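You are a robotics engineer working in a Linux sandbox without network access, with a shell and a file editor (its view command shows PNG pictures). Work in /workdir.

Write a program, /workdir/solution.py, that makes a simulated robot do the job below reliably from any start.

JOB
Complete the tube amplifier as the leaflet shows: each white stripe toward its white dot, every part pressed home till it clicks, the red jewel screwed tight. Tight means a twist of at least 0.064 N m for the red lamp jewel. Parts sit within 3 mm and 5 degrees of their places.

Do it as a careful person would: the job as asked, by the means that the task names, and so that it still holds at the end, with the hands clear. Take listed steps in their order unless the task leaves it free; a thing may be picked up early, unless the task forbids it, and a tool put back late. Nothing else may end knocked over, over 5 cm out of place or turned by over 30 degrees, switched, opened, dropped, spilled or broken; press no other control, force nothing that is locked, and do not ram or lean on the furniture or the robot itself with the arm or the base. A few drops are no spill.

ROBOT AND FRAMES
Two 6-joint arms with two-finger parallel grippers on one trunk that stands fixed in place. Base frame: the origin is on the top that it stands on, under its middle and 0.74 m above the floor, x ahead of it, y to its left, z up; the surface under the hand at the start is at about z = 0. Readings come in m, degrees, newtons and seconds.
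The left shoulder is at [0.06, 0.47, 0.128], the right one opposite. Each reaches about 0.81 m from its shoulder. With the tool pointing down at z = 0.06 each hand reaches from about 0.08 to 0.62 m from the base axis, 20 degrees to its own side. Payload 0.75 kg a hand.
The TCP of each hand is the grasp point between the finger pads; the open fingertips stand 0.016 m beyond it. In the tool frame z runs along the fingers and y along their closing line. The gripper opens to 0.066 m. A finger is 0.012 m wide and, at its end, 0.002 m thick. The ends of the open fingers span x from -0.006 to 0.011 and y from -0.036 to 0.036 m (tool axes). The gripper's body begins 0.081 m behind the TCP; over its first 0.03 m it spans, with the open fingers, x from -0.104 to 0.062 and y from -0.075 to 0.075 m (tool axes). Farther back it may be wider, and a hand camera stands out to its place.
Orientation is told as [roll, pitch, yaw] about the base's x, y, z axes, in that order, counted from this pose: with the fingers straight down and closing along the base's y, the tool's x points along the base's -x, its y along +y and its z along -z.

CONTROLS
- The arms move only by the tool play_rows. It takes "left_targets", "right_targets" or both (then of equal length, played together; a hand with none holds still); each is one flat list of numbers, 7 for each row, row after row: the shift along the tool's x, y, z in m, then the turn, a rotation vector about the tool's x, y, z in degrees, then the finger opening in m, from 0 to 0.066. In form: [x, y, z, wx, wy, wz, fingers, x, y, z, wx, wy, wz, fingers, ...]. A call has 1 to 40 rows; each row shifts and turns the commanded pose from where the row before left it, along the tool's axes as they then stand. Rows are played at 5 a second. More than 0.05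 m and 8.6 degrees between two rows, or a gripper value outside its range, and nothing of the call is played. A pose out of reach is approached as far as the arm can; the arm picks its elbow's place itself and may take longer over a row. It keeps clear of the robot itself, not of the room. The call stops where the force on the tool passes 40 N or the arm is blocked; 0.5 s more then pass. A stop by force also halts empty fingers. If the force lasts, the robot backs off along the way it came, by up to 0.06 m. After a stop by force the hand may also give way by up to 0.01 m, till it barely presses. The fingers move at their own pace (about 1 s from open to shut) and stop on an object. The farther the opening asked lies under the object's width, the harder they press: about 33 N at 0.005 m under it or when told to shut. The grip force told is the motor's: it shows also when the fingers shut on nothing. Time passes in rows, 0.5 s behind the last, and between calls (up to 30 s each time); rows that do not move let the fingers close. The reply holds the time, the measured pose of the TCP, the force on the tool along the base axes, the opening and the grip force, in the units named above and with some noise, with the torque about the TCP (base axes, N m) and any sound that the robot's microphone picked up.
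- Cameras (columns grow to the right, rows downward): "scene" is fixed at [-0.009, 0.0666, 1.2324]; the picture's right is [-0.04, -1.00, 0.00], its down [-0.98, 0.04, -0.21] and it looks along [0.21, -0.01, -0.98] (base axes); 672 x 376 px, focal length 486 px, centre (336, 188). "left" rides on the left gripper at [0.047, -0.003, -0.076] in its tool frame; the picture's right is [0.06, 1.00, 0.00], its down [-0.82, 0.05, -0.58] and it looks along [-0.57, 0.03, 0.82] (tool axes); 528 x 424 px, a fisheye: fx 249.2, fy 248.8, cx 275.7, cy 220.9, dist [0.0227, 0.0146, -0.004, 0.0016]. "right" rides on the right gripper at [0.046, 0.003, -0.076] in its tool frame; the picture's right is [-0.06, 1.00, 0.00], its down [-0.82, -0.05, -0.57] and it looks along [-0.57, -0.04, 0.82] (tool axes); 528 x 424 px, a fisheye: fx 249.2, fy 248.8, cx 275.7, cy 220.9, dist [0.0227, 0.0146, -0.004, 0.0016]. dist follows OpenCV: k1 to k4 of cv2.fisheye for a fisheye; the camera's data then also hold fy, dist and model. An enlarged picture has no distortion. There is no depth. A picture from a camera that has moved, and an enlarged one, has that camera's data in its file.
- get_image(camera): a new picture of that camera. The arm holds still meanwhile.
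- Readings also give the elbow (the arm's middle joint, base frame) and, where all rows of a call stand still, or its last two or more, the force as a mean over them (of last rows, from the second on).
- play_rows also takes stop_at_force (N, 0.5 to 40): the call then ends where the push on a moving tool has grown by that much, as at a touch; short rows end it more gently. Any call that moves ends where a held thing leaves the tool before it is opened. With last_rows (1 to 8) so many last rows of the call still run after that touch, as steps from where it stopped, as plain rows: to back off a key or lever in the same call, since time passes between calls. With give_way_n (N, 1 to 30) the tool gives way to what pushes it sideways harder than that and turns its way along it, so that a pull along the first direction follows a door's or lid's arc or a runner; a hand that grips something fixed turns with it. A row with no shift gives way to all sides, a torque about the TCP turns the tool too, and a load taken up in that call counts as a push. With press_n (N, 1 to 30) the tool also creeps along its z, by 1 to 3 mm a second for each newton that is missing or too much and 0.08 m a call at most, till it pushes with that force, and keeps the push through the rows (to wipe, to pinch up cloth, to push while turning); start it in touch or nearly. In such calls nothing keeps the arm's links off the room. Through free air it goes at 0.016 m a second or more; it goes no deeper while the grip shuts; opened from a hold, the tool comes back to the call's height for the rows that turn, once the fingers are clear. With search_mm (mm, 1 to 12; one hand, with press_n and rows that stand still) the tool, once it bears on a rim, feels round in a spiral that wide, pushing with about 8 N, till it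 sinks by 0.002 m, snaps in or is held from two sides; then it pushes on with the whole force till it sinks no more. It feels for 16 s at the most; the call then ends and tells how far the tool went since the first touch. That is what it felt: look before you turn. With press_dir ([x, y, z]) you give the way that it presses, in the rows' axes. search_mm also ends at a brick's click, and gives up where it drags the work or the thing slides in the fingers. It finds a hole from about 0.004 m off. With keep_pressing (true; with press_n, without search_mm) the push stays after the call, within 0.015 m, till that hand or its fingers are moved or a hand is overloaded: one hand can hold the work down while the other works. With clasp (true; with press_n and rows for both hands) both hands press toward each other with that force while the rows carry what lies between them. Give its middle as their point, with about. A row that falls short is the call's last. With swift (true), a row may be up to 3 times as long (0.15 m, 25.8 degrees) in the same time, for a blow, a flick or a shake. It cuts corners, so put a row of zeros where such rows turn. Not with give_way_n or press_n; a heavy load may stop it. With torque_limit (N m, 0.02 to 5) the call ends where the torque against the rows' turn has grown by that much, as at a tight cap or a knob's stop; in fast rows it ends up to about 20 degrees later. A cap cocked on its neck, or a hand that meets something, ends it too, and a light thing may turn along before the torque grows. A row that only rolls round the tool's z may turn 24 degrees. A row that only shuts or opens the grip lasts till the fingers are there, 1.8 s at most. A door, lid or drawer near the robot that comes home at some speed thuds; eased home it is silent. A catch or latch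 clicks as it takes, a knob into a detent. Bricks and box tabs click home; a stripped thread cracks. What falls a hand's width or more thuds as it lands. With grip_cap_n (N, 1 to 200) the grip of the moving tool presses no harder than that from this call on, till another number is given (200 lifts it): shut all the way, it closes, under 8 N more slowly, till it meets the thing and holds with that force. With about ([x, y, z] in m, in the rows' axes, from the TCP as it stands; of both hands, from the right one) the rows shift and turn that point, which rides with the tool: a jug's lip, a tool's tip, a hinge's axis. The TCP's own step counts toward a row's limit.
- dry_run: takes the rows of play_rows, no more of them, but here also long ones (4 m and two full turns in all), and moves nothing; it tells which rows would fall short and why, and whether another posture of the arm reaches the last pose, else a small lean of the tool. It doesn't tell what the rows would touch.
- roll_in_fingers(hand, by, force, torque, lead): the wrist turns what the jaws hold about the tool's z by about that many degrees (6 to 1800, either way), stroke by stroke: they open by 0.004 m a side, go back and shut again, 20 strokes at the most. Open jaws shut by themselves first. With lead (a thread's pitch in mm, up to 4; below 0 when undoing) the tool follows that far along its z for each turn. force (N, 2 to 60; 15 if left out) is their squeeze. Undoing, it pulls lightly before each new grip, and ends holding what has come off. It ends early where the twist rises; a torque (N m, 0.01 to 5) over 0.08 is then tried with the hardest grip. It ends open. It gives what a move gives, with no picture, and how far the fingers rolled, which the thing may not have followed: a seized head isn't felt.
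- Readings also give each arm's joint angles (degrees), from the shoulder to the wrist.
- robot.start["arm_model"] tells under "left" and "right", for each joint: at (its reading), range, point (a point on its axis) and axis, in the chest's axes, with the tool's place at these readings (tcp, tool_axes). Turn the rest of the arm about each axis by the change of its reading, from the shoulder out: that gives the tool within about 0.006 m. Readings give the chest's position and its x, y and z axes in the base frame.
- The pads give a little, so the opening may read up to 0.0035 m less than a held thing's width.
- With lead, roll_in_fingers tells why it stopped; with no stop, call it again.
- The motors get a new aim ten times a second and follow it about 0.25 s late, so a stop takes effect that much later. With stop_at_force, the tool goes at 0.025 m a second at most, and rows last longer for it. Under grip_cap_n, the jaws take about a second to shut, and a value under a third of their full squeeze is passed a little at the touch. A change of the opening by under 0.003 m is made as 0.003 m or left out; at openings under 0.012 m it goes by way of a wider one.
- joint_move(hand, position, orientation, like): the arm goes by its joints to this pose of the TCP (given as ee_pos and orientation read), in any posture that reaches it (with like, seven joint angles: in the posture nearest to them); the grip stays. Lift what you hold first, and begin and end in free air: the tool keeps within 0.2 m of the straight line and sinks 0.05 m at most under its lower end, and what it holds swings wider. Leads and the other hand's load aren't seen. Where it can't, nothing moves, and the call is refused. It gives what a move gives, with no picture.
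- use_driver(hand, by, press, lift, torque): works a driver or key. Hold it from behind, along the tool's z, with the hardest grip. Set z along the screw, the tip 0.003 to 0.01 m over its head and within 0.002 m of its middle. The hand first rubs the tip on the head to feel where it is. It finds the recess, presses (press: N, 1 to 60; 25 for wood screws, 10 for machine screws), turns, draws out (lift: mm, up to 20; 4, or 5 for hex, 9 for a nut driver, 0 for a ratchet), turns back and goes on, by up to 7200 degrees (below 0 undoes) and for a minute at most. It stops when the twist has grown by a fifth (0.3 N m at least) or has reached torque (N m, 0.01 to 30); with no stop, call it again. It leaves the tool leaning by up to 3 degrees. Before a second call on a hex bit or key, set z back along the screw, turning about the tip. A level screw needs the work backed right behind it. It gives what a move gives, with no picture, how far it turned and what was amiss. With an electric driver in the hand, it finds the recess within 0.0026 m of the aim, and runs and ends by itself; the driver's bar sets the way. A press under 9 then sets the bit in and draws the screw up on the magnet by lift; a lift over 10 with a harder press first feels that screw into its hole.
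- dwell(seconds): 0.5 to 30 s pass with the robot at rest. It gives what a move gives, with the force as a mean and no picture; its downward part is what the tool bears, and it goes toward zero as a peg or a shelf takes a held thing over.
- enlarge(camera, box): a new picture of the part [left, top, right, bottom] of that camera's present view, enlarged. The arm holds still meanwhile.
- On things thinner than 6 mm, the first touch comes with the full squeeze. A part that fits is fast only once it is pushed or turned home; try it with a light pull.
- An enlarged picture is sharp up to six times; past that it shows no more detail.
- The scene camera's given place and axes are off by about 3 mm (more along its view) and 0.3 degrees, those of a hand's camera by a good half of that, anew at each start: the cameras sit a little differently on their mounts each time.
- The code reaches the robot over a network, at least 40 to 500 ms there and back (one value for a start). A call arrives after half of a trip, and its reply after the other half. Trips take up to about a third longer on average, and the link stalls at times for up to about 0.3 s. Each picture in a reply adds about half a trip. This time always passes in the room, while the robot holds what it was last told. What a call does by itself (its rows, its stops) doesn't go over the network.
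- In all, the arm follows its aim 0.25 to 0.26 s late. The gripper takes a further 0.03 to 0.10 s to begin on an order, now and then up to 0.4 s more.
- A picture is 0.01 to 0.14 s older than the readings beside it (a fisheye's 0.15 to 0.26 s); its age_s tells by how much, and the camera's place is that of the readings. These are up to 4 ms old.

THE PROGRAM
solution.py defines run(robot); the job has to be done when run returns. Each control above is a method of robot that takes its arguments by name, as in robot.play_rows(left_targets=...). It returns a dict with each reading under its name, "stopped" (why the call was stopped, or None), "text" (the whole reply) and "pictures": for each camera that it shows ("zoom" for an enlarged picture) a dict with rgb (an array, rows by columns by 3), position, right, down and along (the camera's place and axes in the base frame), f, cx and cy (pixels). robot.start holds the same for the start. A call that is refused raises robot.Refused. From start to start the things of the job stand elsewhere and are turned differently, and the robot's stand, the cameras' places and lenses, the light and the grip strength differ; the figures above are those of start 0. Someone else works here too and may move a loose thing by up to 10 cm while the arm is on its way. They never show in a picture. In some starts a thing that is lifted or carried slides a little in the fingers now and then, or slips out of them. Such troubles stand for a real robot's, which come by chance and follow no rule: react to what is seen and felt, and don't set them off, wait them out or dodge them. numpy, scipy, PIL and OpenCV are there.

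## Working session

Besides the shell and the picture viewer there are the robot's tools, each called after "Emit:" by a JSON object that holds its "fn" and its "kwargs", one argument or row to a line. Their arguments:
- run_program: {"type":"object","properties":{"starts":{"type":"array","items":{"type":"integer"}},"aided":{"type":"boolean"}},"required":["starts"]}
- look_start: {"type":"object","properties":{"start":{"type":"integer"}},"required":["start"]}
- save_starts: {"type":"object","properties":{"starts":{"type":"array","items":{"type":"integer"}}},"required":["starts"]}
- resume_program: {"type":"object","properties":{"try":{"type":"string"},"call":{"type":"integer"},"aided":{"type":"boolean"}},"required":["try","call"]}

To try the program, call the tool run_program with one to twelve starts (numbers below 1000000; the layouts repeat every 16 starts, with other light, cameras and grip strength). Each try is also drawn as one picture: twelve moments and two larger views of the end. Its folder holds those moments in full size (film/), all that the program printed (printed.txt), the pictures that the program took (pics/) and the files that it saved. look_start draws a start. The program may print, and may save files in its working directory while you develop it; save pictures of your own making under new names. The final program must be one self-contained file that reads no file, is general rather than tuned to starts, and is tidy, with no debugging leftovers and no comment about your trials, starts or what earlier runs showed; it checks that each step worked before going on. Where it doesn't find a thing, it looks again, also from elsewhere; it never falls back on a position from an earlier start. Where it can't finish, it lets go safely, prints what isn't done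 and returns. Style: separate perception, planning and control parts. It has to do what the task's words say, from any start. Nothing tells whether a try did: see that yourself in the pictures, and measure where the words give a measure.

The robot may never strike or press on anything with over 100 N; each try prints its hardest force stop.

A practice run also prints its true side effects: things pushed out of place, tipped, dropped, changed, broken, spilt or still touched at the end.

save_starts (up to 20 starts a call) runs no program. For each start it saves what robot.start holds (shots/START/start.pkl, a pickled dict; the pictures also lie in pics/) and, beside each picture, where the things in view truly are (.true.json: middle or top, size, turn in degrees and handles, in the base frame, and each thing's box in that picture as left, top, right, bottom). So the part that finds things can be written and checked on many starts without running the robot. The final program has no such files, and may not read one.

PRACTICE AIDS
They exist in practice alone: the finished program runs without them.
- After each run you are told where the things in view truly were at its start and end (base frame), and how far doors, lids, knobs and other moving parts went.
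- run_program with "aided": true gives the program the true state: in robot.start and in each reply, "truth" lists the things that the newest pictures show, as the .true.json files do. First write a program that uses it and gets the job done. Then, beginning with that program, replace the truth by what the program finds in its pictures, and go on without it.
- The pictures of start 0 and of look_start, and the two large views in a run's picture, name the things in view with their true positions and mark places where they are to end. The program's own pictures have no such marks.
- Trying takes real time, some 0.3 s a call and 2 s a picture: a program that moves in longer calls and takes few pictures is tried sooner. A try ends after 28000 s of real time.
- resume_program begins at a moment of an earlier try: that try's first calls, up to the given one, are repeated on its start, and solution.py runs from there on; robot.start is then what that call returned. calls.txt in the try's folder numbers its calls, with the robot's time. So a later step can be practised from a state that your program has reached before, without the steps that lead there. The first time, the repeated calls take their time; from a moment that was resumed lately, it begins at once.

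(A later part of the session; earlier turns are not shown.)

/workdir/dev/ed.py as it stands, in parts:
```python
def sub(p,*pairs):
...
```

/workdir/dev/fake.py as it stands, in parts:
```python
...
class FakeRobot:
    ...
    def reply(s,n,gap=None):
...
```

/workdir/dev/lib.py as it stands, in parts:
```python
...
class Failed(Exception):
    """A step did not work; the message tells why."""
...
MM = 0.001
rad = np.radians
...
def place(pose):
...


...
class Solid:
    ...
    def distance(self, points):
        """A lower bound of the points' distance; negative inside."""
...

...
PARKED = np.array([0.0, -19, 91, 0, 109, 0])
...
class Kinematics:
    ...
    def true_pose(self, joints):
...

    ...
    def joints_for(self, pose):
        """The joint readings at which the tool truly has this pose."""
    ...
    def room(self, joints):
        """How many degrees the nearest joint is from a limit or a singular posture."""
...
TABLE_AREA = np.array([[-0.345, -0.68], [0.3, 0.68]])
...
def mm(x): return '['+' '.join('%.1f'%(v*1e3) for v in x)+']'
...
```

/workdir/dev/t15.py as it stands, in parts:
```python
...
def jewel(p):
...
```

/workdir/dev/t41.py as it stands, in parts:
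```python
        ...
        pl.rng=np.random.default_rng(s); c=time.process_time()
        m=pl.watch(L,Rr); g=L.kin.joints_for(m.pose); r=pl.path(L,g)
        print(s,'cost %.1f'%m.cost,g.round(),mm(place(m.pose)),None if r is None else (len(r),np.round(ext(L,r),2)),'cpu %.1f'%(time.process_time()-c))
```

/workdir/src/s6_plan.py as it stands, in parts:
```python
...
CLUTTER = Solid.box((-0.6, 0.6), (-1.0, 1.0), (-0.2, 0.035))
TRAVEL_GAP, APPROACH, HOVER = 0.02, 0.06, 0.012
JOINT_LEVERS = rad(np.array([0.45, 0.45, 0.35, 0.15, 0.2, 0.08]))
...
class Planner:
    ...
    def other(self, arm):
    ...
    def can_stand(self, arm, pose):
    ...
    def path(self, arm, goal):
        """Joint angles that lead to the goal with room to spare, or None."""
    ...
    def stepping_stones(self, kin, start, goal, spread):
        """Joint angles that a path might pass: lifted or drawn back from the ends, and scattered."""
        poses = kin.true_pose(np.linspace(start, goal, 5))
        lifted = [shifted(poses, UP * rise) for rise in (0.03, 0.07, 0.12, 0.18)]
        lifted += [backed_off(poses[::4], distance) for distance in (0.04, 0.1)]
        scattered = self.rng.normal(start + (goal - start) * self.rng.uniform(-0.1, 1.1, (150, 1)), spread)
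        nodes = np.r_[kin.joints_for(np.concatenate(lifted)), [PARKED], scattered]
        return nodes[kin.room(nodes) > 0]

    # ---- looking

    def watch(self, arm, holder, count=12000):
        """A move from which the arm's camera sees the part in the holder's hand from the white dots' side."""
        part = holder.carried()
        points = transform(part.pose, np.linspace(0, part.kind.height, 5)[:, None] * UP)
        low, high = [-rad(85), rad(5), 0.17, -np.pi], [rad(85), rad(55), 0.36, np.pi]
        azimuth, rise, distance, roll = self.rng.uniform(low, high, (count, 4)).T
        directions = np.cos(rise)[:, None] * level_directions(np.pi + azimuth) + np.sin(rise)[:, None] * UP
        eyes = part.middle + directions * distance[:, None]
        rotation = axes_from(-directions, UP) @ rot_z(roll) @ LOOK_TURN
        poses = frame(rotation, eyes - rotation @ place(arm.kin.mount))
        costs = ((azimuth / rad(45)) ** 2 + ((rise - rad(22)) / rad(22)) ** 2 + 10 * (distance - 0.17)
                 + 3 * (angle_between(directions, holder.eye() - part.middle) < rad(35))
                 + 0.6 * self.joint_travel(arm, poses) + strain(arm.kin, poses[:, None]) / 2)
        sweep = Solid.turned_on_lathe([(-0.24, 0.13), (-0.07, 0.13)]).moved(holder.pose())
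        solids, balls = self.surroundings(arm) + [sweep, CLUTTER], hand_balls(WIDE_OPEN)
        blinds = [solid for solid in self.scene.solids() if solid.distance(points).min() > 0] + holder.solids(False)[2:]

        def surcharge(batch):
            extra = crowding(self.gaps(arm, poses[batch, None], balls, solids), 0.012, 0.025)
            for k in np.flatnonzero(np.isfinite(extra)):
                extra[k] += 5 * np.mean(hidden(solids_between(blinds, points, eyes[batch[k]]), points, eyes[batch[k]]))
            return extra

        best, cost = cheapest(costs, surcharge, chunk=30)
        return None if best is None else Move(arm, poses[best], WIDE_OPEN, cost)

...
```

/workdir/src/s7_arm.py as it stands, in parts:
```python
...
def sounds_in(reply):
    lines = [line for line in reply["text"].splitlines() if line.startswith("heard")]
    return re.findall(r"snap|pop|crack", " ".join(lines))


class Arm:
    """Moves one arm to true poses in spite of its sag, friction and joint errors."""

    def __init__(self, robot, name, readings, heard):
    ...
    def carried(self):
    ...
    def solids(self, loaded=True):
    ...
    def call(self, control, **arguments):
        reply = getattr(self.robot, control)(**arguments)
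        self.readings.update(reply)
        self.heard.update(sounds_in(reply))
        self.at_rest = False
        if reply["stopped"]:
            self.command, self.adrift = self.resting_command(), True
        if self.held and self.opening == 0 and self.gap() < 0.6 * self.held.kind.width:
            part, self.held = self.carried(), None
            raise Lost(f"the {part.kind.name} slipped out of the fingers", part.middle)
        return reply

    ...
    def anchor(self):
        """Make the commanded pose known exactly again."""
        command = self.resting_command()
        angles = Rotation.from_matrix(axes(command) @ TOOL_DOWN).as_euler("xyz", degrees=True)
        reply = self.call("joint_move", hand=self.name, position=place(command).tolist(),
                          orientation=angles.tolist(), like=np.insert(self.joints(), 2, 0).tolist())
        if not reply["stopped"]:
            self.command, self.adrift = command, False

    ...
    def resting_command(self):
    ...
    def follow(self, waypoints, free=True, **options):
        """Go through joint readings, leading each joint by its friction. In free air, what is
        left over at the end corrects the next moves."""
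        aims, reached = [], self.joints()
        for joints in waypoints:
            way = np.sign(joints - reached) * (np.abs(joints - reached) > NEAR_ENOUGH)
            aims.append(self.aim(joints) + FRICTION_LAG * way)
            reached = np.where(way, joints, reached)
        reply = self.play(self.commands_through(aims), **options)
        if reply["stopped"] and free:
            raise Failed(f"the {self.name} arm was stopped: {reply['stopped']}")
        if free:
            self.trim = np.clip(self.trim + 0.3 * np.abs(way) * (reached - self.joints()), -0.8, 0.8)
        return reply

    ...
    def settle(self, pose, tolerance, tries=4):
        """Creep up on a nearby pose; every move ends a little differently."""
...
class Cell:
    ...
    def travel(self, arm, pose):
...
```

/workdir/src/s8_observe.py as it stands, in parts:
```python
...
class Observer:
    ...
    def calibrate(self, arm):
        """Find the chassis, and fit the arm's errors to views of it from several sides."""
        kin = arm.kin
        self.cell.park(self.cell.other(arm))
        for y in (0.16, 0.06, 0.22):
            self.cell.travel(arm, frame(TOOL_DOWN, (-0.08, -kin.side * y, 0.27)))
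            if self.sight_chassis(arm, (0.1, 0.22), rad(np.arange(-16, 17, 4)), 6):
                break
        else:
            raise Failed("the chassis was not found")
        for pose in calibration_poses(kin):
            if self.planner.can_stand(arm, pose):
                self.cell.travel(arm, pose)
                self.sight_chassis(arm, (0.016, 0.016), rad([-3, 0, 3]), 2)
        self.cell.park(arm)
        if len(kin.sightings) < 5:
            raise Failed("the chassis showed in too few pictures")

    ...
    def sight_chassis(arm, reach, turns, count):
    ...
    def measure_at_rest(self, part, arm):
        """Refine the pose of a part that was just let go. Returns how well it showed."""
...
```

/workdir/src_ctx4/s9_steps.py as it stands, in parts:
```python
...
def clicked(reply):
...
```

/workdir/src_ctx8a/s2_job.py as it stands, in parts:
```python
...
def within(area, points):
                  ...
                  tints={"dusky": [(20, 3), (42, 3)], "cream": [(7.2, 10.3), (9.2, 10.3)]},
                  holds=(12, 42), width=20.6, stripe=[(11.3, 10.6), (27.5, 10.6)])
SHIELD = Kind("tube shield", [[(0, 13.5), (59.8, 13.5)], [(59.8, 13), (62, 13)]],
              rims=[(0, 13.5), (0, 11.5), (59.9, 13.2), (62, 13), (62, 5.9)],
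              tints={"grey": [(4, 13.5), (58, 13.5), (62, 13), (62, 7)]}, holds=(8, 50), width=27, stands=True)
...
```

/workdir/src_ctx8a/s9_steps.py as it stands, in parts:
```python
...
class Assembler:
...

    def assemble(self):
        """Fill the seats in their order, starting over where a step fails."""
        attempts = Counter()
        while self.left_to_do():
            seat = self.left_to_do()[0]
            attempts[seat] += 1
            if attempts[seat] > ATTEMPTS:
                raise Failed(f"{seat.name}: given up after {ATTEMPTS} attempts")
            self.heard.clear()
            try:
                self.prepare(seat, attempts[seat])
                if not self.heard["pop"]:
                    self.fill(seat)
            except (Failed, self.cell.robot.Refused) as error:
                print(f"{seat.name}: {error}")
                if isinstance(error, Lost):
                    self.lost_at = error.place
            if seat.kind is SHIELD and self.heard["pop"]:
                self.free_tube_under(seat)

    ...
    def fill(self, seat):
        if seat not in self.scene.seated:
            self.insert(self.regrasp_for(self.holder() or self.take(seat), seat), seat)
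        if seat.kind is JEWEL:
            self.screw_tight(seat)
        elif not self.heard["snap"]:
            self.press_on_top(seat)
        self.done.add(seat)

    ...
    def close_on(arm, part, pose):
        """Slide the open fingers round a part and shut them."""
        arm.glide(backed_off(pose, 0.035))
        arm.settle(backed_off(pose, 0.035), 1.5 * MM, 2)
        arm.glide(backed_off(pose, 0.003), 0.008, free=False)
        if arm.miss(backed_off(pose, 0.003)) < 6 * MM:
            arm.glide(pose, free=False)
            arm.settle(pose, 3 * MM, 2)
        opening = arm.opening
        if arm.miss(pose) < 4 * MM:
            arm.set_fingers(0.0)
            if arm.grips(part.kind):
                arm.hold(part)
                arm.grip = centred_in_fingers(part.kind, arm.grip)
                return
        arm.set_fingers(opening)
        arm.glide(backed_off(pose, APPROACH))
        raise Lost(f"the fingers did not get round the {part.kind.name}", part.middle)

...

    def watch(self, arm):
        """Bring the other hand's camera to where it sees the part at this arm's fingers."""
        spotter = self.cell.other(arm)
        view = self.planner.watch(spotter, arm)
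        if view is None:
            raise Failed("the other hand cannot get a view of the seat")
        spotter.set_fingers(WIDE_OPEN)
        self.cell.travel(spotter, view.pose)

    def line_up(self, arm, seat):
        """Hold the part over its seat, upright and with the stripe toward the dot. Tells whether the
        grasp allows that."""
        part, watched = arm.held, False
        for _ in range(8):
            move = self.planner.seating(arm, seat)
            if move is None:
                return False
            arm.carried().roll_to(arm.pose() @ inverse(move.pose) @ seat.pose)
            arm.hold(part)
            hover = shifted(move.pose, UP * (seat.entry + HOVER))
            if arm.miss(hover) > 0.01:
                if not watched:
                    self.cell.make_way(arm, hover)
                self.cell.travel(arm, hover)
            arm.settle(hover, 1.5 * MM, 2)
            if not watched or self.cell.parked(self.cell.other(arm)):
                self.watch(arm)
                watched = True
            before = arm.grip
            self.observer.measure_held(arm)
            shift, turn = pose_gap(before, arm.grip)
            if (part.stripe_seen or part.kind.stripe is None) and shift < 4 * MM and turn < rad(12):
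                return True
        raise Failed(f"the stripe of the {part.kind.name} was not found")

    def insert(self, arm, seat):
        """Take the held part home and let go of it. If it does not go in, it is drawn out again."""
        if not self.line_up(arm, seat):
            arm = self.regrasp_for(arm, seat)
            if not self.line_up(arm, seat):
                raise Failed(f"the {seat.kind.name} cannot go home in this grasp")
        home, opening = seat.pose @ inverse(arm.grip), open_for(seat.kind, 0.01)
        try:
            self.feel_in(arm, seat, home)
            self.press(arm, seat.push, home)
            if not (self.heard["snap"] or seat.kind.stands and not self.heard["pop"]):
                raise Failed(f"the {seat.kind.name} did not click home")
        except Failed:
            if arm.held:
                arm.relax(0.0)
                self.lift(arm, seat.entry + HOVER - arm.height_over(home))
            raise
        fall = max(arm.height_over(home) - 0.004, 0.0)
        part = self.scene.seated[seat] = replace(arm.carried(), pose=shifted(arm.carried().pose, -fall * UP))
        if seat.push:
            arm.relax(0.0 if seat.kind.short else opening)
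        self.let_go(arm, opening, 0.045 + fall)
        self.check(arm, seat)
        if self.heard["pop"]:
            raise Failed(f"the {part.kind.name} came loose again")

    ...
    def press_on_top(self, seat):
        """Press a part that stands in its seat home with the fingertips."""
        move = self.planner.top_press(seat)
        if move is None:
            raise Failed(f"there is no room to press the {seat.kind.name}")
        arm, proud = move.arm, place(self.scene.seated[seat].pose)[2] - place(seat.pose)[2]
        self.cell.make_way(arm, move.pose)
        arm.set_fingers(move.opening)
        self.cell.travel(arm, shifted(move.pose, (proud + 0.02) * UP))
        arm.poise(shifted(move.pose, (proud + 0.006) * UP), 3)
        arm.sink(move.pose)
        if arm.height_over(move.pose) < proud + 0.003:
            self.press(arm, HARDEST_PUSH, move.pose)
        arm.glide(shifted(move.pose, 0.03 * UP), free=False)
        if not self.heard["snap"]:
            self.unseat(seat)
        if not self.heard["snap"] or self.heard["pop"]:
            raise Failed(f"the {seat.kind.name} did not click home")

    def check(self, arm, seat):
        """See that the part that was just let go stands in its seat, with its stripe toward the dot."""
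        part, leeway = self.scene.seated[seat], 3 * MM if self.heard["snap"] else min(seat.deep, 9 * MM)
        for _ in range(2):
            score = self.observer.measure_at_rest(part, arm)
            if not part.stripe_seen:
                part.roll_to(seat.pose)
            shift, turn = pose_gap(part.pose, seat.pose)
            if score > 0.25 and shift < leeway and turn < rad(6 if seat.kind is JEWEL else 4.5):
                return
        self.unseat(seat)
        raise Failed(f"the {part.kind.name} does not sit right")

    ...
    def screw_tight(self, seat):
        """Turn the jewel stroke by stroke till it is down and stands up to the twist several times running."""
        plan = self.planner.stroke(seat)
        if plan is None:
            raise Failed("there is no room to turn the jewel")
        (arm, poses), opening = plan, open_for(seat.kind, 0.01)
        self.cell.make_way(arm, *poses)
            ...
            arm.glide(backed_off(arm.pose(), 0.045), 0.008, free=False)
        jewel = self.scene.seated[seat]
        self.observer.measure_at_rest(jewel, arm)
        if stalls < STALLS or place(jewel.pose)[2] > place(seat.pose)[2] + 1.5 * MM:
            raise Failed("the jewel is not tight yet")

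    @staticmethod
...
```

```bash
cd /workdir; python3 - <<'E'
import sys; sys.path.insert(0,'dev')
from ed import sub
sub('src/s6_plan.py',
'''        nodes = np.r_[kin.joints_for(np.concatenate(lifted)), [PARKED], scattered]
        return nodes[kin.room(nodes) > 0]
''','''        nodes = np.r_[kin.joints_for(np.concatenate(lifted)), [PARKED], scattered]
        places = place(kin.true_pose(nodes))
        return nodes[(kin.room(nodes) > 0) & within(TABLE_AREA, places) & (places[:, 2] < HEADROOM)]
''',
'''"""Joint angles that a path might pass: lifted or drawn back from the ends, and scattered."""''',
'''"""Joint angles that a path might pass: lifted or drawn back from the ends, and scattered over the table."""''',
'TRAVEL_GAP, APPROACH, HOVER = 0.02, 0.06, 0.012','TRAVEL_GAP, HEADROOM, APPROACH, HOVER = 0.02, 0.5, 0.06, 0.012',
'''    def watch(self, arm, holder, count=12000):
        """A move from which the arm's camera sees the part in the holder's hand from the white dots' side."""
        part = holder.carried()
''','''    def watch(self, arm, part, count=12000):
        """A move from which the arm's camera sees a part at the other hand from the white dots' side."""
        holder = self.other(arm)
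''',
'''[solid for solid in self.scene.solids() if solid.distance(points).min() > 0] + holder.solids(False)[2:]''',
'''[solid for solid in self.scene.solids(part) if solid.distance(points).min() > 0]
        blinds += holder.solids(loaded=False)[2:]''')
sub('src/s7_arm.py',
'''    return re.findall(r"snap|pop|crack", " ".join(lines))
''','''    return re.findall(r"snap|pop|crack", " ".join(lines))


def cut_short(reply):
    return bool(reply["stopped"]) or "out of reach" in reply["text"]
''',
'''        if reply["stopped"]:
            self.command, self.adrift = self.resting_command(), True''',
'''        if cut_short(reply):
            self.command, self.adrift = self.resting_command(), True''',
'''            if reply["stopped"]:
                break
        return reply''','''            if cut_short(reply):
                break
        return reply''',
'''        if not reply["stopped"]:
            self.command, self.adrift = command, False''','''        if not cut_short(reply):
            self.command, self.adrift = command, False''',
'''        if free:
            self.trim''','''        if free and not cut_short(reply):
            self.trim''')
sub('src/s8_observe.py',
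'''            if self.planner.can_stand(arm, pose):
                self.cell.travel(arm, pose)
                self.sight_chassis(arm, (0.016, 0.016), rad([-3, 0, 3]), 2)
''','''            if self.planner.can_stand(arm, pose):
                with suppress(Failed):
                    self.cell.travel(arm, pose)
                    self.sight_chassis(arm, (0.016, 0.016), rad([-3, 0, 3]), 2)
''')
sub('src/s2_job.py','(27.5, 10.6)','(24, 10.6)')
sub('src/s9_steps.py',
'''    def assemble(self):''','''    def clicked(self):
        """Whether more has snapped in than popped out in this attempt."""
        return self.heard["snap"] > self.heard["pop"]

    def came_loose(self):
        return self.heard["pop"] > 0 and not self.clicked()

    def assemble(self):''',
'''if seat.kind is SHIELD and self.heard["pop"]:''','''if seat.kind is SHIELD and self.came_loose():''',
'''        elif not self.heard["snap"]:
            self.press_on_top(seat)''','''        elif not self.clicked():
            self.press_on_top(seat)''',
'''            if not (self.heard["snap"] or seat.kind.stands and not self.heard["pop"]):''',
'''            if self.came_loose() or not (self.clicked() or seat.kind.stands):''',
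'''        if self.heard["pop"]:
            raise Failed(f"the {part.kind.name} came loose again")''','''        if self.came_loose():
            raise Failed(f"the {part.kind.name} came loose again")''',
'''        if not self.heard["snap"] or self.heard["pop"]:
            raise''','''        if not self.clicked():
            raise''',
'''3 * MM if self.heard["snap"] else''','''3 * MM if self.clicked() else''',
'''            arm.settle(pose, 3 * MM, 2)
''','''            arm.settle(pose, 3 * MM)
''',
'''    def watch(self, arm):
        """Bring the other hand's camera to where it sees the part at this arm's fingers."""
        spotter = self.cell.other(arm)
        view = self.planner.watch(spotter, arm)
''','''    def watch(self, arm, part):
        """Bring the other hand's camera to where it sees the part at this arm's fingers."""
        spotter = self.cell.other(arm)
        view = self.planner.watch(spotter, part)
''',
'''                self.watch(arm)
''','''                self.watch(arm, arm.carried())
''',
'''        jewel = self.scene.seated[seat]
        self.observer.measure_at_rest(jewel, arm)
''','''        jewel = self.scene.seated[seat]
        jewel.pose = seat.pose
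        self.watch(arm, jewel)
        self.observer.measure_at_rest(jewel, arm)
''')
E
grep -n "TABLE_AREA" src/*.py | head -5; python3 dev/build.py dev/h5.py; python3 dev/lint.py | grep -v "unused local"; sed -i 's/pl.watch(L,Rr)/pl.watch(L,Rr.carried())/' dev/t41.py; cd dev; python3 t41.py | head -5
```

```text
src/s5b_search.py:6:TABLE_AREA = np.array([[-0.345, -0.68], [0.3, 0.68]])
src/s5b_search.py:7:LEVELS = [(0.0, TABLE_AREA), (BOARD_TOP, BOARD_AREA + [[-0.02], [0.02]]), (DECK, DECK_AREA)]
src/s5b_search.py:199:def find_parts(views, wanted, known, area=TABLE_AREA, doubted=()):
src/s6_plan.py:170:        return nodes[(kin.room(nodes) > 0) & within(TABLE_AREA, places) & (places[:, 2] < HEADROOM)]
src/s8_observe.py:34:    return np.clip([point[:2] - reach, point[:2] + reach], *TABLE_AREA)
unused globals ['_', 'run']
unknown attrs []
stored never read []
long lines [] total 2659
0 cost 3.1 [ 85.  11.  99. -56.  27. 103.] [-168.1 -1.1 198.4] (1, array([ 0.79, -0.17,  0.32])) cpu 0.3
1 cost 3.1 [  86.   17.  114. -128.   35. -156.] [-169.3 6.3 141.8] (2, array([ 0.89, -0.17,  0.32])) cpu 0.3
2 cost 3.2 [  86.   14.  115. -122.   31. -154.] [-173.5 12.3 151.9] (1, array([ 0.88, -0.17,  0.32])) cpu 0.3
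3 cost 3.2 [  87.   17.  110. -117.   32. -128.] [-170.3 -2.7 149.1] (2, array([ 0.9 , -0.17,  0.32])) cpu 0.4
4 cost 3.4 [ 86.  11. 103. -71.  26. 135.] [-173.6 1.6 188.7] (1, array([ 0.82, -0.17,  0.32])) cpu 0.2
```

```bash
cd /workdir; cp -r src src_ctx9a
cat dev/cfg.txt; df -h /workdir | tail -1
```

```text
{'fails':14,'att':8}
/dev/vda        252G  9.2G   72G  12% /
```

Emit:
{"fn": "run_program", "kwargs": {
  "starts": [133,137,139,141,142,143,144]
}}

```text
start 133: the program ran to its end; ended at 2169 s after 1656 calls; force stops 0; side effects: none; picture: runs/026_start133/film.png
truly, at the start (base frame, m): amplifier chassis middle [0.347, 0.03, 0.069], turned -90.0 degrees; small tube middle [0.261, -0.174, 0.019], turned 63.0 degrees; small tube middle [0.235, -0.447, 0.01], turned 145.0 degrees; small tube middle [0.293, -0.342, 0.019], turned 144.0 degrees; blue capacitor middle [0.119, 0.211, 0.016], turned -44.0 degrees; blue capacitor middle [0.422, 0.372, 0.025], turned 48.0 degrees; brown rectifier tube middle [0.263, 0.376, 0.027], turned -92.0 degrees; black power tube middle [0.335, 0.275, 0.058], turned -113.0 degrees; black power tube middle [0.508, 0.108, 0.02], turned 43.0 degrees; black power tube middle [0.137, 0.29, 0.015], turned -149.0 degrees; tube shield middle [0.122, -0.027, 0.013], turned 149.0 degrees; tube shield middle [0.3, -0.285, 0.04], turned -78.0 degrees; tube shield middle [0.454, -0.358, 0.022], turned -55.0 degrees; pointer knob middle [0.105, -0.11, 0.01], turned 113.0 degrees; pointer knob middle [0.404, -0.259, 0.019], turned 165.0 degrees; pointer knob middle [0.273, -0.386, 0.019], turned -4.0 degrees
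truly, at the end (base frame, m): amplifier chassis middle [0.347, 0.03, 0.069], turned -90.0 degrees; small tube middle [0.278, 0.124, 0.087], turned -89.0 degrees; small tube middle [0.278, 0.178, 0.087], turned -90.0 degrees; blue capacitor middle [0.417, 0.018, 0.092], turned -71.0 degrees; blue capacitor middle [0.417, -0.036, 0.092], turned 34.0 degrees; brown rectifier tube middle [0.343, -0.107, 0.111], turned -91.0 degrees; black power tube middle [0.343, 0.172, 0.104], turned -88.0 degrees; black power tube middle [0.343, -0.026, 0.104], turned -90.0 degrees; black power tube middle [0.343, 0.106, 0.104], turned -89.0 degrees; black power tube middle [0.343, 0.04, 0.104], turned -90.0 degrees; tube shield middle [0.278, 0.07, 0.088], turned -165.0 degrees; tube shield middle [0.278, 0.178, 0.088], turned -42.0 degrees; tube shield middle [0.278, 0.124, 0.088], turned 165.0 degrees; pointer knob middle [0.281, 0.016, 0.067], turned -93.0 degrees; pointer knob middle [0.281, -0.03, 0.067], turned -90.0 degrees; pointer knob middle [0.281, -0.076, 0.067], turned -90.0 degrees
black power tube 3: the black power tube did not go into its seat
The amplifier is complete.

start 137: the program ran to its end; ended at 2467 s after 1571 calls; force stops 0; side effects: none; picture: runs/026_start137/film.png
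truly, at the start (base frame, m): amplifier chassis middle [0.347, 0.03, 0.069], turned -90.0 degrees; small tube middle [0.142, -0.118, 0.01], turned -165.0 degrees; small tube middle [0.429, -0.283, 0.019], turned 160.0 degrees; small tube middle [0.14, -0.365, 0.01], turned 155.0 degrees; blue capacitor middle [0.154, 0.319, 0.016], turned 117.0 degrees; blue capacitor middle [0.389, 0.416, 0.025], turned 13.0 degrees; brown rectifier tube middle [0.275, 0.394, 0.026], turned 146.0 degrees; black power tube middle [0.335, 0.275, 0.058], turned -113.0 degrees; black power tube middle [0.409, 0.343, 0.025], turned 93.0 degrees; black power tube middle [0.514, 0.369, 0.016], turned 12.0 degrees; black power tube middle [0.175, 0.365, 0.021], turned -132.0 degrees; tube shield middle [0.209, -0.178, 0.022], turned 140.0 degrees; tube shield middle [0.3, -0.285, 0.04], turned -78.0 degrees; tube shield middle [0.416, -0.185, 0.022], turned -5.0 degrees; pointer knob middle [0.046, -0.121, 0.01], turned 82.0 degrees; pointer knob middle [0.472, -0.212, 0.019], turned 127.0 degrees
truly, at the end (base frame, m): amplifier chassis middle [0.347, 0.03, 0.069], turned -90.0 degrees; small tube middle [0.278, 0.124, 0.087], turned -89.0 degrees; small tube middle [0.278, 0.07, 0.087], turned -90.0 degrees; blue capacitor middle [0.417, -0.036, 0.092], turned -121.0 degrees; blue capacitor middle [0.417, 0.018, 0.092], turned 177.0 degrees; brown rectifier tube middle [0.343, -0.107, 0.111], turned -91.0 degrees; black power tube middle [0.343, 0.172, 0.104], turned -89.0 degrees; black power tube middle [0.343, -0.026, 0.104], turned -90.0 degrees; black power tube middle [0.343, 0.106, 0.104], turned -90.0 degrees; black power tube middle [0.343, 0.04, 0.104], turned -90.0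 degrees; tube shield middle [0.278, 0.178, 0.088], turned -152.0 degrees; tube shield middle [0.3, -0.285, 0.04], turned -78.0 degrees; tube shield middle [0.278, 0.124, 0.088], turned 145.0 degrees; pointer knob middle [0.046, -0.121, 0.01], turned 82.0 degrees; pointer knob middle [0.472, -0.212, 0.019], turned 128.0 degrees; pointer knob middle [0.22, -0.313, 0.019], turned -140.0 degrees
blue capacitor 1: the blue capacitor does not sit right
blue capacitor 2: the blue capacitor did not go into its seat
tube shield 2: the tube shield is not where it was seen
tube shield 3: the tube shield is not where it was seen
tube shield 3: the tube shield is not where it was seen
tube shield 3: the tube shield is not where it was seen
tube shield 3: the tube shield is not where it was seen
tube shield 3: the tube shield is not where it was seen
tube shield 3: the tube shield is not where it was seen
tube shield 3: the tube shield is not where it was seen
tube shield 3: the fingers did not get round the tube shield

start 139: the program ran to its end; ended at 1965 s after 1123 calls; force stops 1, the hardest at 40 N; side effects: none; picture: runs/026_start139/film.png
truly, at the start (base frame, m): amplifier chassis middle [0.347, 0.03, 0.069], turned -90.0 degrees; small tube middle [0.176, -0.278, 0.015], turned -130.0 degrees; small tube middle [0.228, -0.415, 0.01], turned -116.0 degrees; small tube middle [0.427, -0.189, 0.019], turned 168.0 degrees; blue capacitor middle [0.09, 0.247, 0.016], turned -151.0 degrees; blue capacitor middle [0.161, 0.367, 0.016], turned -88.0 degrees; brown rectifier tube middle [0.214, 0.487, 0.021], turned 174.0 degrees; black power tube middle [0.335, 0.275, 0.058], turned -113.0 degrees; black power tube middle [0.304, 0.437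, 0.024], turned 164.0 degrees; black power tube middle [0.523, 0.285, 0.015], turned 9.0 degrees; black power tube middle [0.507, 0.154, 0.015], turned 168.0 degrees; tube shield middle [0.143, -0.202, 0.013], turned -166.0 degrees; tube shield middle [0.3, -0.285, 0.04], turned -78.0 degrees; tube shield middle [0.271, -0.333, 0.022], turned -178.0 degrees; pointer knob middle [0.322, -0.232, 0.019], turned -151.0 degrees; pointer knob middle [0.047, -0.293, 0.01], turned 139.0 degrees
truly, at the end (base frame, m): amplifier chassis middle [0.347, 0.03, 0.069], turned -90.0 degrees; small tube middle [0.175, -0.278, 0.015], turned -130.0 degrees; small tube middle [0.228, -0.415, 0.01], turned -116.0 degrees; small tube middle [0.427, -0.189, 0.019], turned 168.0 degrees; blue capacitor middle [0.417, 0.018, 0.092], turned 178.0 degrees; blue capacitor middle [0.417, -0.036, 0.092], turned 150.0 degrees; brown rectifier tube middle [0.214, 0.487, 0.021], turned 175.0 degrees; black power tube middle [0.343, 0.172, 0.104], turned -89.0 degrees; black power tube middle [0.343, -0.026, 0.104], turned -91.0 degrees; black power tube middle [0.343, 0.04, 0.104], turned -89.0 degrees; black power tube middle [0.343, 0.106, 0.104], turned -89.0 degrees; tube shield middle [0.143, -0.202, 0.013], turned -166.0 degrees; tube shield middle [0.3, -0.285, 0.04], turned -78.0 degrees; tube shield middle [0.271, -0.333, 0.022], turned -178.0 degrees; pointer knob middle [0.322, -0.232, 0.019], turned -151.0 degrees; pointer knob middle [0.047, -0.293, 0.01], turned 139.0 degrees
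blue capacitor 1: the blue capacitor does not sit right
black power tube 4: the fingers did not get round the black power tube
brown rectifier: there is no free way for the left arm
brown rectifier: there is no free way for the left arm
brown rectifier: there is no free way for the left arm
brown rectifier: the fingers did not get round the brown rectifier
brown rectifier: the fingers did not get round the brown rectifier
brown rectifier: no brown rectifier was seen where a hand can take it
brown rectifier: the brown rectifier is not where it was seen
brown rectifier: no brown rectifier was seen where a hand can take it

start 141: the program ran to its end; ended at 2127 s after 1543 calls; force stops 0; side effects: none; picture: runs/026_start141/film.png
truly, at the start (base frame, m): amplifier chassis middle [0.347, 0.08, 0.069], turned -90.0 degrees; small tube middle [0.256, -0.178, 0.019], turned -49.0 degrees; small tube middle [0.435, -0.316, 0.019], turned 84.0 degrees; small tube middle [0.201, -0.38, 0.01], turned 172.0 degrees; blue capacitor middle [0.277, 0.324, 0.025], turned 176.0 degrees; brown rectifier tube middle [0.388, 0.414, 0.026], turned 39.0 degrees; black power tube middle [0.335, 0.325, 0.058], turned -113.0 degrees; black power tube middle [0.214, 0.546, 0.015], turned 167.0 degrees; black power tube middle [0.491, 0.291, 0.021], turned -53.0 degrees; black power tube middle [0.487, 0.392, 0.021], turned 66.0 degrees; tube shield middle [0.173, -0.219, 0.018], turned 63.0 degrees; tube shield middle [0.3, -0.235, 0.04], turned -78.0 degrees; tube shield middle [0.259, -0.311, 0.022], turned -17.0 degrees; pointer knob middle [0.128, -0.106, 0.01], turned -123.0 degrees; pointer knob middle [0.418, -0.229, 0.019], turned 23.0 degrees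; pointer knob middle [0.099, -0.251, 0.01], turned 42.0 degrees
truly, at the end (base frame, m): amplifier chassis middle [0.347, 0.08, 0.069], turned -90.0 degrees; small tube middle [0.278, 0.228, 0.087], turned -92.0 degrees; blue capacitor middle [0.417, 0.014, 0.092], turned 124.0 degrees; blue capacitor middle [0.417, 0.068, 0.092], turned 178.0 degrees; brown rectifier tube middle [0.343, -0.057, 0.111], turned -91.0 degrees; black power tube middle [0.343, 0.222, 0.104], turned -89.0 degrees; black power tube middle [0.343, 0.024, 0.104], turned -89.0 degrees; black power tube middle [0.343, 0.09, 0.104], turned -89.0 degrees; black power tube middle [0.343, 0.156, 0.104], turned -89.0 degrees; tube shield middle [0.278, 0.174, 0.088], turned -152.0 degrees; tube shield middle [0.278, 0.228, 0.088], turned 176.0 degrees; tube shield middle [0.278, 0.12, 0.088], turned -174.0 degrees; pointer knob middle [0.281, 0.066, 0.067], turned -90.0 degrees; pointer knob middle [0.281, -0.026, 0.067], turned -90.0 degrees; pointer knob middle [0.281, 0.02, 0.067], turned -87.0 degrees; red lamp jewel middle [0.275, -0.078, 0.068], turned -116.0 degrees
The amplifier is complete.

start 142: the program ran to its end; ended at 2289 s after 1517 calls; force stops 0; side effects: none; picture: runs/026_start142/film.png
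truly, at the start (base frame, m): amplifier chassis middle [0.347, 0.03, 0.069], turned -90.0 degrees; small tube middle [0.175, 0.06, 0.01], turned -155.0 degrees; small tube middle [0.369, -0.311, 0.019], turned 143.0 degrees; small tube middle [0.249, -0.379, 0.019], turned 99.0 degrees; blue capacitor middle [0.182, 0.098, 0.022], turned -83.0 degrees; blue capacitor middle [0.561, 0.309, 0.016], turned -45.0 degrees; brown rectifier tube middle [0.216, 0.498, 0.017], turned 161.0 degrees; black power tube middle [0.335, 0.275, 0.058], turned -113.0 degrees; black power tube middle [0.17, 0.318, 0.019], turned 149.0 degrees; black power tube middle [0.129, 0.318, 0.015], turned 138.0 degrees; black power tube middle [0.526, 0.061, 0.015], turned -30.0 degrees; tube shield middle [0.26, -0.236, 0.022], turned -38.0 degrees; tube shield middle [0.3, -0.285, 0.04], turned -78.0 degrees; tube shield middle [0.359, -0.371, 0.022], turned 97.0 degrees; pointer knob middle [0.185, -0.155, 0.015], turned -143.0 degrees; pointer knob middle [0.093, -0.314, 0.01], turned -116.0 degrees
truly, at the end (base frame, m): amplifier chassis middle [0.347, 0.03, 0.069], turned -90.0 degrees; small tube middle [0.278, 0.07, 0.087], turned -90.0 degrees; small tube middle [0.278, 0.124, 0.087], turned -89.0 degrees; blue capacitor middle [0.417, -0.036, 0.092], turned -159.0 degrees; blue capacitor middle [0.417, 0.018, 0.092], turned 99.0 degrees; brown rectifier tube middle [0.343, -0.107, 0.111], turned -91.0 degrees; black power tube middle [0.343, 0.172, 0.104], turned -89.0 degrees; black power tube middle [0.343, 0.106, 0.104], turned -89.0 degrees; black power tube middle [0.343, 0.04, 0.104], turned -86.0 degrees; black power tube middle [0.343, -0.026, 0.104], turned -91.0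 degrees; tube shield middle [0.278, 0.07, 0.088], turned 135.0 degrees; tube shield middle [0.278, 0.178, 0.088], turned -79.0 degrees; tube shield middle [0.278, 0.124, 0.088], turned 150.0 degrees; pointer knob middle [0.281, -0.03, 0.067], turned -88.0 degrees; pointer knob middle [0.281, -0.076, 0.067], turned -93.0 degrees; pointer knob middle [0.281, 0.016, 0.067], turned -90.0 degrees
The amplifier is complete.

start 143: the program ran to its end; ended at 2467 s after 1690 calls; force stops 0; side effects: none; picture: runs/026_start143/film.png
truly, at the start (base frame, m): amplifier chassis middle [0.347, 0.13, 0.069], turned -90.0 degrees; small tube middle [0.203, -0.132, 0.019], turned -169.0 degrees; small tube middle [0.245, -0.214, 0.019], turned 82.0 degrees; small tube middle [0.101, -0.176, 0.01], turned -38.0 degrees; blue capacitor middle [0.113, 0.257, 0.016], turned 25.0 degrees; blue capacitor middle [0.532, 0.347, 0.016], turned 82.0 degrees; brown rectifier tube middle [0.465, 0.42, 0.026], turned 72.0 degrees; black power tube middle [0.335, 0.375, 0.058], turned -113.0 degrees; black power tube middle [0.21, 0.634, 0.015], turned -82.0 degrees; black power tube middle [0.445, 0.48, 0.024], turned -145.0 degrees; black power tube middle [0.535, 0.07, 0.015], turned -21.0 degrees; tube shield middle [0.325, -0.103, 0.022], turned -118.0 degrees; tube shield middle [0.3, -0.185, 0.04], turned -78.0 degrees; tube shield middle [0.425, -0.166, 0.022], turned 167.0 degrees; pointer knob middle [0.207, 0.004, 0.019], turned -58.0 degrees; pointer knob middle [0.072, -0.277, 0.01], turned -11.0 degrees
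truly, at the end (base frame, m): amplifier chassis middle [0.347, 0.129, 0.069], turned -90.0 degrees; small tube middle [0.278, 0.277, 0.087], turned -89.0 degrees; small tube middle [0.278, 0.169, 0.087], turned -89.0 degrees; blue capacitor middle [0.417, 0.117, 0.092], turned 169.0 degrees; blue capacitor middle [0.417, 0.063, 0.092], turned 1.0 degrees; brown rectifier tube middle [0.343, -0.008, 0.111], turned -90.0 degrees; black power tube middle [0.343, 0.271, 0.104], turned -89.0 degrees; black power tube middle [0.343, 0.205, 0.104], turned -88.0 degrees; black power tube middle [0.343, 0.139, 0.104], turned -89.0 degrees; black power tube middle [0.343, 0.073, 0.104], turned -89.0 degrees; tube shield middle [0.278, 0.223, 0.088], turned -172.0 degrees; tube shield middle [0.278, 0.277, 0.088], turned 71.0 degrees; tube shield middle [0.278, 0.169, 0.088], turned -120.0 degrees; pointer knob middle [0.281, 0.115, 0.067], turned -90.0 degrees; pointer knob middle [0.281, 0.023, 0.067], turned -90.0 degrees; pointer knob middle [0.281, 0.069, 0.067], turned -90.0 degrees
pointer knob 2: the pointer knob is not where it was seen
The amplifier is complete.

start 144: the program ran to its end; ended at 3152 s after 1760 calls; force stops 0; side effects: none; picture: runs/026_start144/film.png
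truly, at the start (base frame, m): amplifier chassis middle [0.347, 0.13, 0.069], turned -90.0 degrees; small tube middle [0.173, 0.185, 0.01], turned 176.0 degrees; small tube middle [0.423, -0.124, 0.019], turned 173.0 degrees; small tube middle [0.39, -0.264, 0.019], turned -166.0 degrees; blue capacitor middle [0.167, 0.306, 0.016], turned 72.0 degrees; blue capacitor middle [0.213, 0.445, 0.025], turned -9.0 degrees; brown rectifier tube middle [0.196, 0.585, 0.017], turned 96.0 degrees; black power tube middle [0.335, 0.375, 0.058], turned -113.0 degrees; black power tube middle [0.398, 0.461, 0.024], turned -62.0 degrees; black power tube middle [0.375, 0.527, 0.025], turned 114.0 degrees; black power tube middle [0.287, 0.508, 0.024], turned -22.0 degrees; tube shield middle [0.171, -0.059, 0.013], turned -14.0 degrees; tube shield middle [0.3, -0.185, 0.04], turned -78.0 degrees; tube shield middle [0.251, -0.204, 0.022], turned -39.0 degrees; pointer knob middle [0.163, -0.112, 0.01], turned 112.0 degrees; pointer knob middle [0.094, -0.193, 0.01], turned 91.0 degrees
truly, at the end (base frame, m): amplifier chassis middle [0.347, 0.13, 0.069], turned -90.0 degrees; small tube middle [0.278, 0.17, 0.087], turned -89.0 degrees; small tube middle [0.278, 0.278, 0.087], turned -89.0 degrees; small tube middle [0.278, 0.224, 0.087], turned -89.0 degrees; blue capacitor middle [0.417, 0.118, 0.092], turned -178.0 degrees; blue capacitor middle [0.417, 0.064, 0.092], turned -45.0 degrees; brown rectifier tube middle [0.343, -0.007, 0.111], turned -90.0 degrees; black power tube middle [0.343, 0.272, 0.104], turned -89.0 degrees; black power tube middle [0.343, 0.206, 0.104], turned -89.0 degrees; black power tube middle [0.343, 0.074, 0.104], turned -90.0 degrees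; black power tube middle [0.343, 0.14, 0.104], turned -90.0 degrees; tube shield middle [0.278, 0.278, 0.088], turned 125.0 degrees; pointer knob middle [0.281, 0.116, 0.067], turned -89.0 degrees; pointer knob middle [0.281, 0.07, 0.067], turned -90.0 degrees; pointer knob middle [0.281, 0.024, 0.067], turned -89.0 degrees; red lamp jewel middle [0.275, -0.028, 0.068], turned 5.0 degrees
pointer knob 1: the pointer knob came loose again
red jewel: the red jewel is not where it was seen
The amplifier is complete.
```

```bash
cd /workdir; grep -nE "^FILL|^!!|^LISTED|END|ENOUGH|confirm.*shield" runs/026_start137/log.txt | cut -c1-420 | sed -n '1,2p;/10 tube shield 1/,$p'
```

```text
151:LISTED cpu 33 views 52 capab 0.77 [41.6 387.5 26.5]; tubeb 0.75 [61.5 314.3 24.7]; knobp 0.73 [-301.2 -151.4 9.5]; shiet 0.72 [69.4 -214.1 22.2]; knobp 0.70 [125.0 -241.4 19.7]; capab 0.68 [-193.2 289.5 15.7]; shiet 0.67 [-138.0 -207.8 22.0]; tubes 0.64 [-206.1 -147.5 10.0]; tubes 0.63 [-207.1 -394.9 10.0]; knobp 0.63 [-126.3 -342.3 18.5]; tubeb 0.62 [-12.1 246.2 57.4]; tubeb 0.62 [-171.6 335.2 20.8]; shiet 0.58 
152:FILL@269 t280 0 blue capacitor 1 attempt 1
1207:FILL@1154 t1624 10 tube shield 1 attempt 1
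1212:  confirm@1158 tube shield r=True score [0.62] moved [0.9 0.5 -0.2] turn [-0.0 -0.0 -0.4] at [-157.2 -230.9 22.7] axis [37.1 43.7] roll -124.8 known 0 stripes [] cpu 0.3
1306:FILL@1233 t1742 11 tube shield 2 attempt 1
1311:  confirm@1237 tube shield r=False score [0.2] moved [0.0 0.0 0.0] turn [0.0 0.0 0.0] at [194.2 -569.8 13.2] axis [-1.9 57.3] roll -1.9 known 0 stripes [] cpu 0.3
1312:!! take@1237 Lost: the tube shield is not where it was seen
1313:FILL@1237 t1755 11 tube shield 2 attempt 2
1330:LISTED cpu 27 views 10 shiet 0.54 [198.8 -557.4 13.2]
1334:  confirm@1264 tube shield r=True score [0.7] moved [0.2 -0.0 0.0] turn [-0.0 0.0 0.2] at [72.1 -183.3 22.2] axis [-4.6 -57.1] roll -53.0 known 0 stripes [] cpu 0.3
1457:FILL@1371 t1989 12 tube shield 3 attempt 1
1462:  confirm@1375 tube shield r=False score [0.13] moved [0.0 0.0 0.0] turn [0.0 0.0 0.0] at [197.3 -526.5 13.2] axis [2.9 -57.2] roll 2.3 known 0 stripes [] cpu 0.3
1463:!! take@1375 Lost: the tube shield is not where it was seen
1464:FILL@1375 t2000 12 tube shield 3 attempt 2
1481:LISTED cpu 27 views 10 shiet 0.47 [206.5 -567.4 13.2]
1485:  confirm@1402 tube shield r=False score [0.12] moved [0.0 0.0 0.0] turn [0.0 0.0 0.0] at [208.6 -598.3 13.2] axis [-3.9 57.2] roll 5.4 known 0 stripes [] cpu 0.3
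1486:!! take@1402 Lost: the tube shield is not where it was seen
1487:FILL@1402 t2068 12 tube shield 3 attempt 3
1502:LISTED cpu 27 views 10 shiet 0.58 [211.6 -539.3 13.2]
1517:  confirm@1439 tube shield r=False score [0.11] moved [0.0 0.0 0.0] turn [0.0 0.0 0.0] at [214.3 -570.2 13.2] axis [-5.0 57.1] roll 4.2 known 0 stripes [] cpu 0.3
1518:!! take@1439 Lost: the tube shield is not where it was seen
1519:FILL@1439 t2150 12 tube shield 3 attempt 4
1533:LISTED cpu 21 views 8 shiet 0.57 [221.9 -561.1 13.2]
1537:  confirm@1461 tube shield r=False score [0.3] moved [0.0 0.0 0.0] turn [0.0 0.0 0.0] at [225.3 -592.0 13.2] axis [-6.3 57.0] roll -175.1 known 0 stripes [] cpu 0.3
1538:!! take@1461 Lost: the tube shield is not where it was seen
1539:FILL@1461 t2206 12 tube shield 3 attempt 5
1554:LISTED cpu 20 views 10 shiet 0.35 [185.0 -529.1 13.2]
1558:  confirm@1486 tube shield r=False score [0.17] moved [0.0 0.0 0.0] turn [0.0 0.0 0.0] at [188.2 -559.9 13.2] axis [-5.9 57.0] roll -175.4 known 0 stripes [] cpu 0.3
1559:!! take@1486 Lost: the tube shield is not where it was seen
1560:FILL@1486 t2263 12 tube shield 3 attempt 6
1575:LISTED cpu 26 views 10 shiet 0.51 [228.5 -541.9 13.2]
1590:  confirm@1523 tube shield r=False score [0.26] moved [0.0 0.0 0.0] turn [0.0 0.0 0.0] at [232.8 -572.6 13.2] axis [-7.8 56.8] roll 6.1 known 0 stripes [] cpu 0.2
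1591:!! take@1523 Lost: the tube shield is not where it was seen
1592:FILL@1523 t2345 12 tube shield 3 attempt 7
1606:LISTED cpu 23 views 8 shiet 0.56 [231.1 -561.2 13.2]
1610:  confirm@1545 tube shield r=False score [0.31] moved [0.0 0.0 0.0] turn [0.0 0.0 0.0] at [235.2 -591.9 13.2] axis [-7.6 56.8] roll 10.1 known 0 stripes [] cpu 0.3
1611:!! take@1545 Lost: the tube shield is not where it was seen
1612:FILL@1545 t2404 12 tube shield 3 attempt 8
1625:LISTED cpu 22 views 8 shiet 0.55 [227.3 -542.7 17.5]
1629:  confirm@1566 tube shield r=True score [0.4] moved [0.7 1.3 -4.3] turn [1.5 -9.0 -177.8] at [224.1 -510.7 13.2] axis [7.1 -56.9] roll 7.3 known 0 stripes [] cpu 0.3
1636:!! close_on@1571 Lost: the fingers did not get round the tube shield
1637:ENOUGH
1638:END t 2466.5 calls 1571 cpu 343.634351309 rss 384
```

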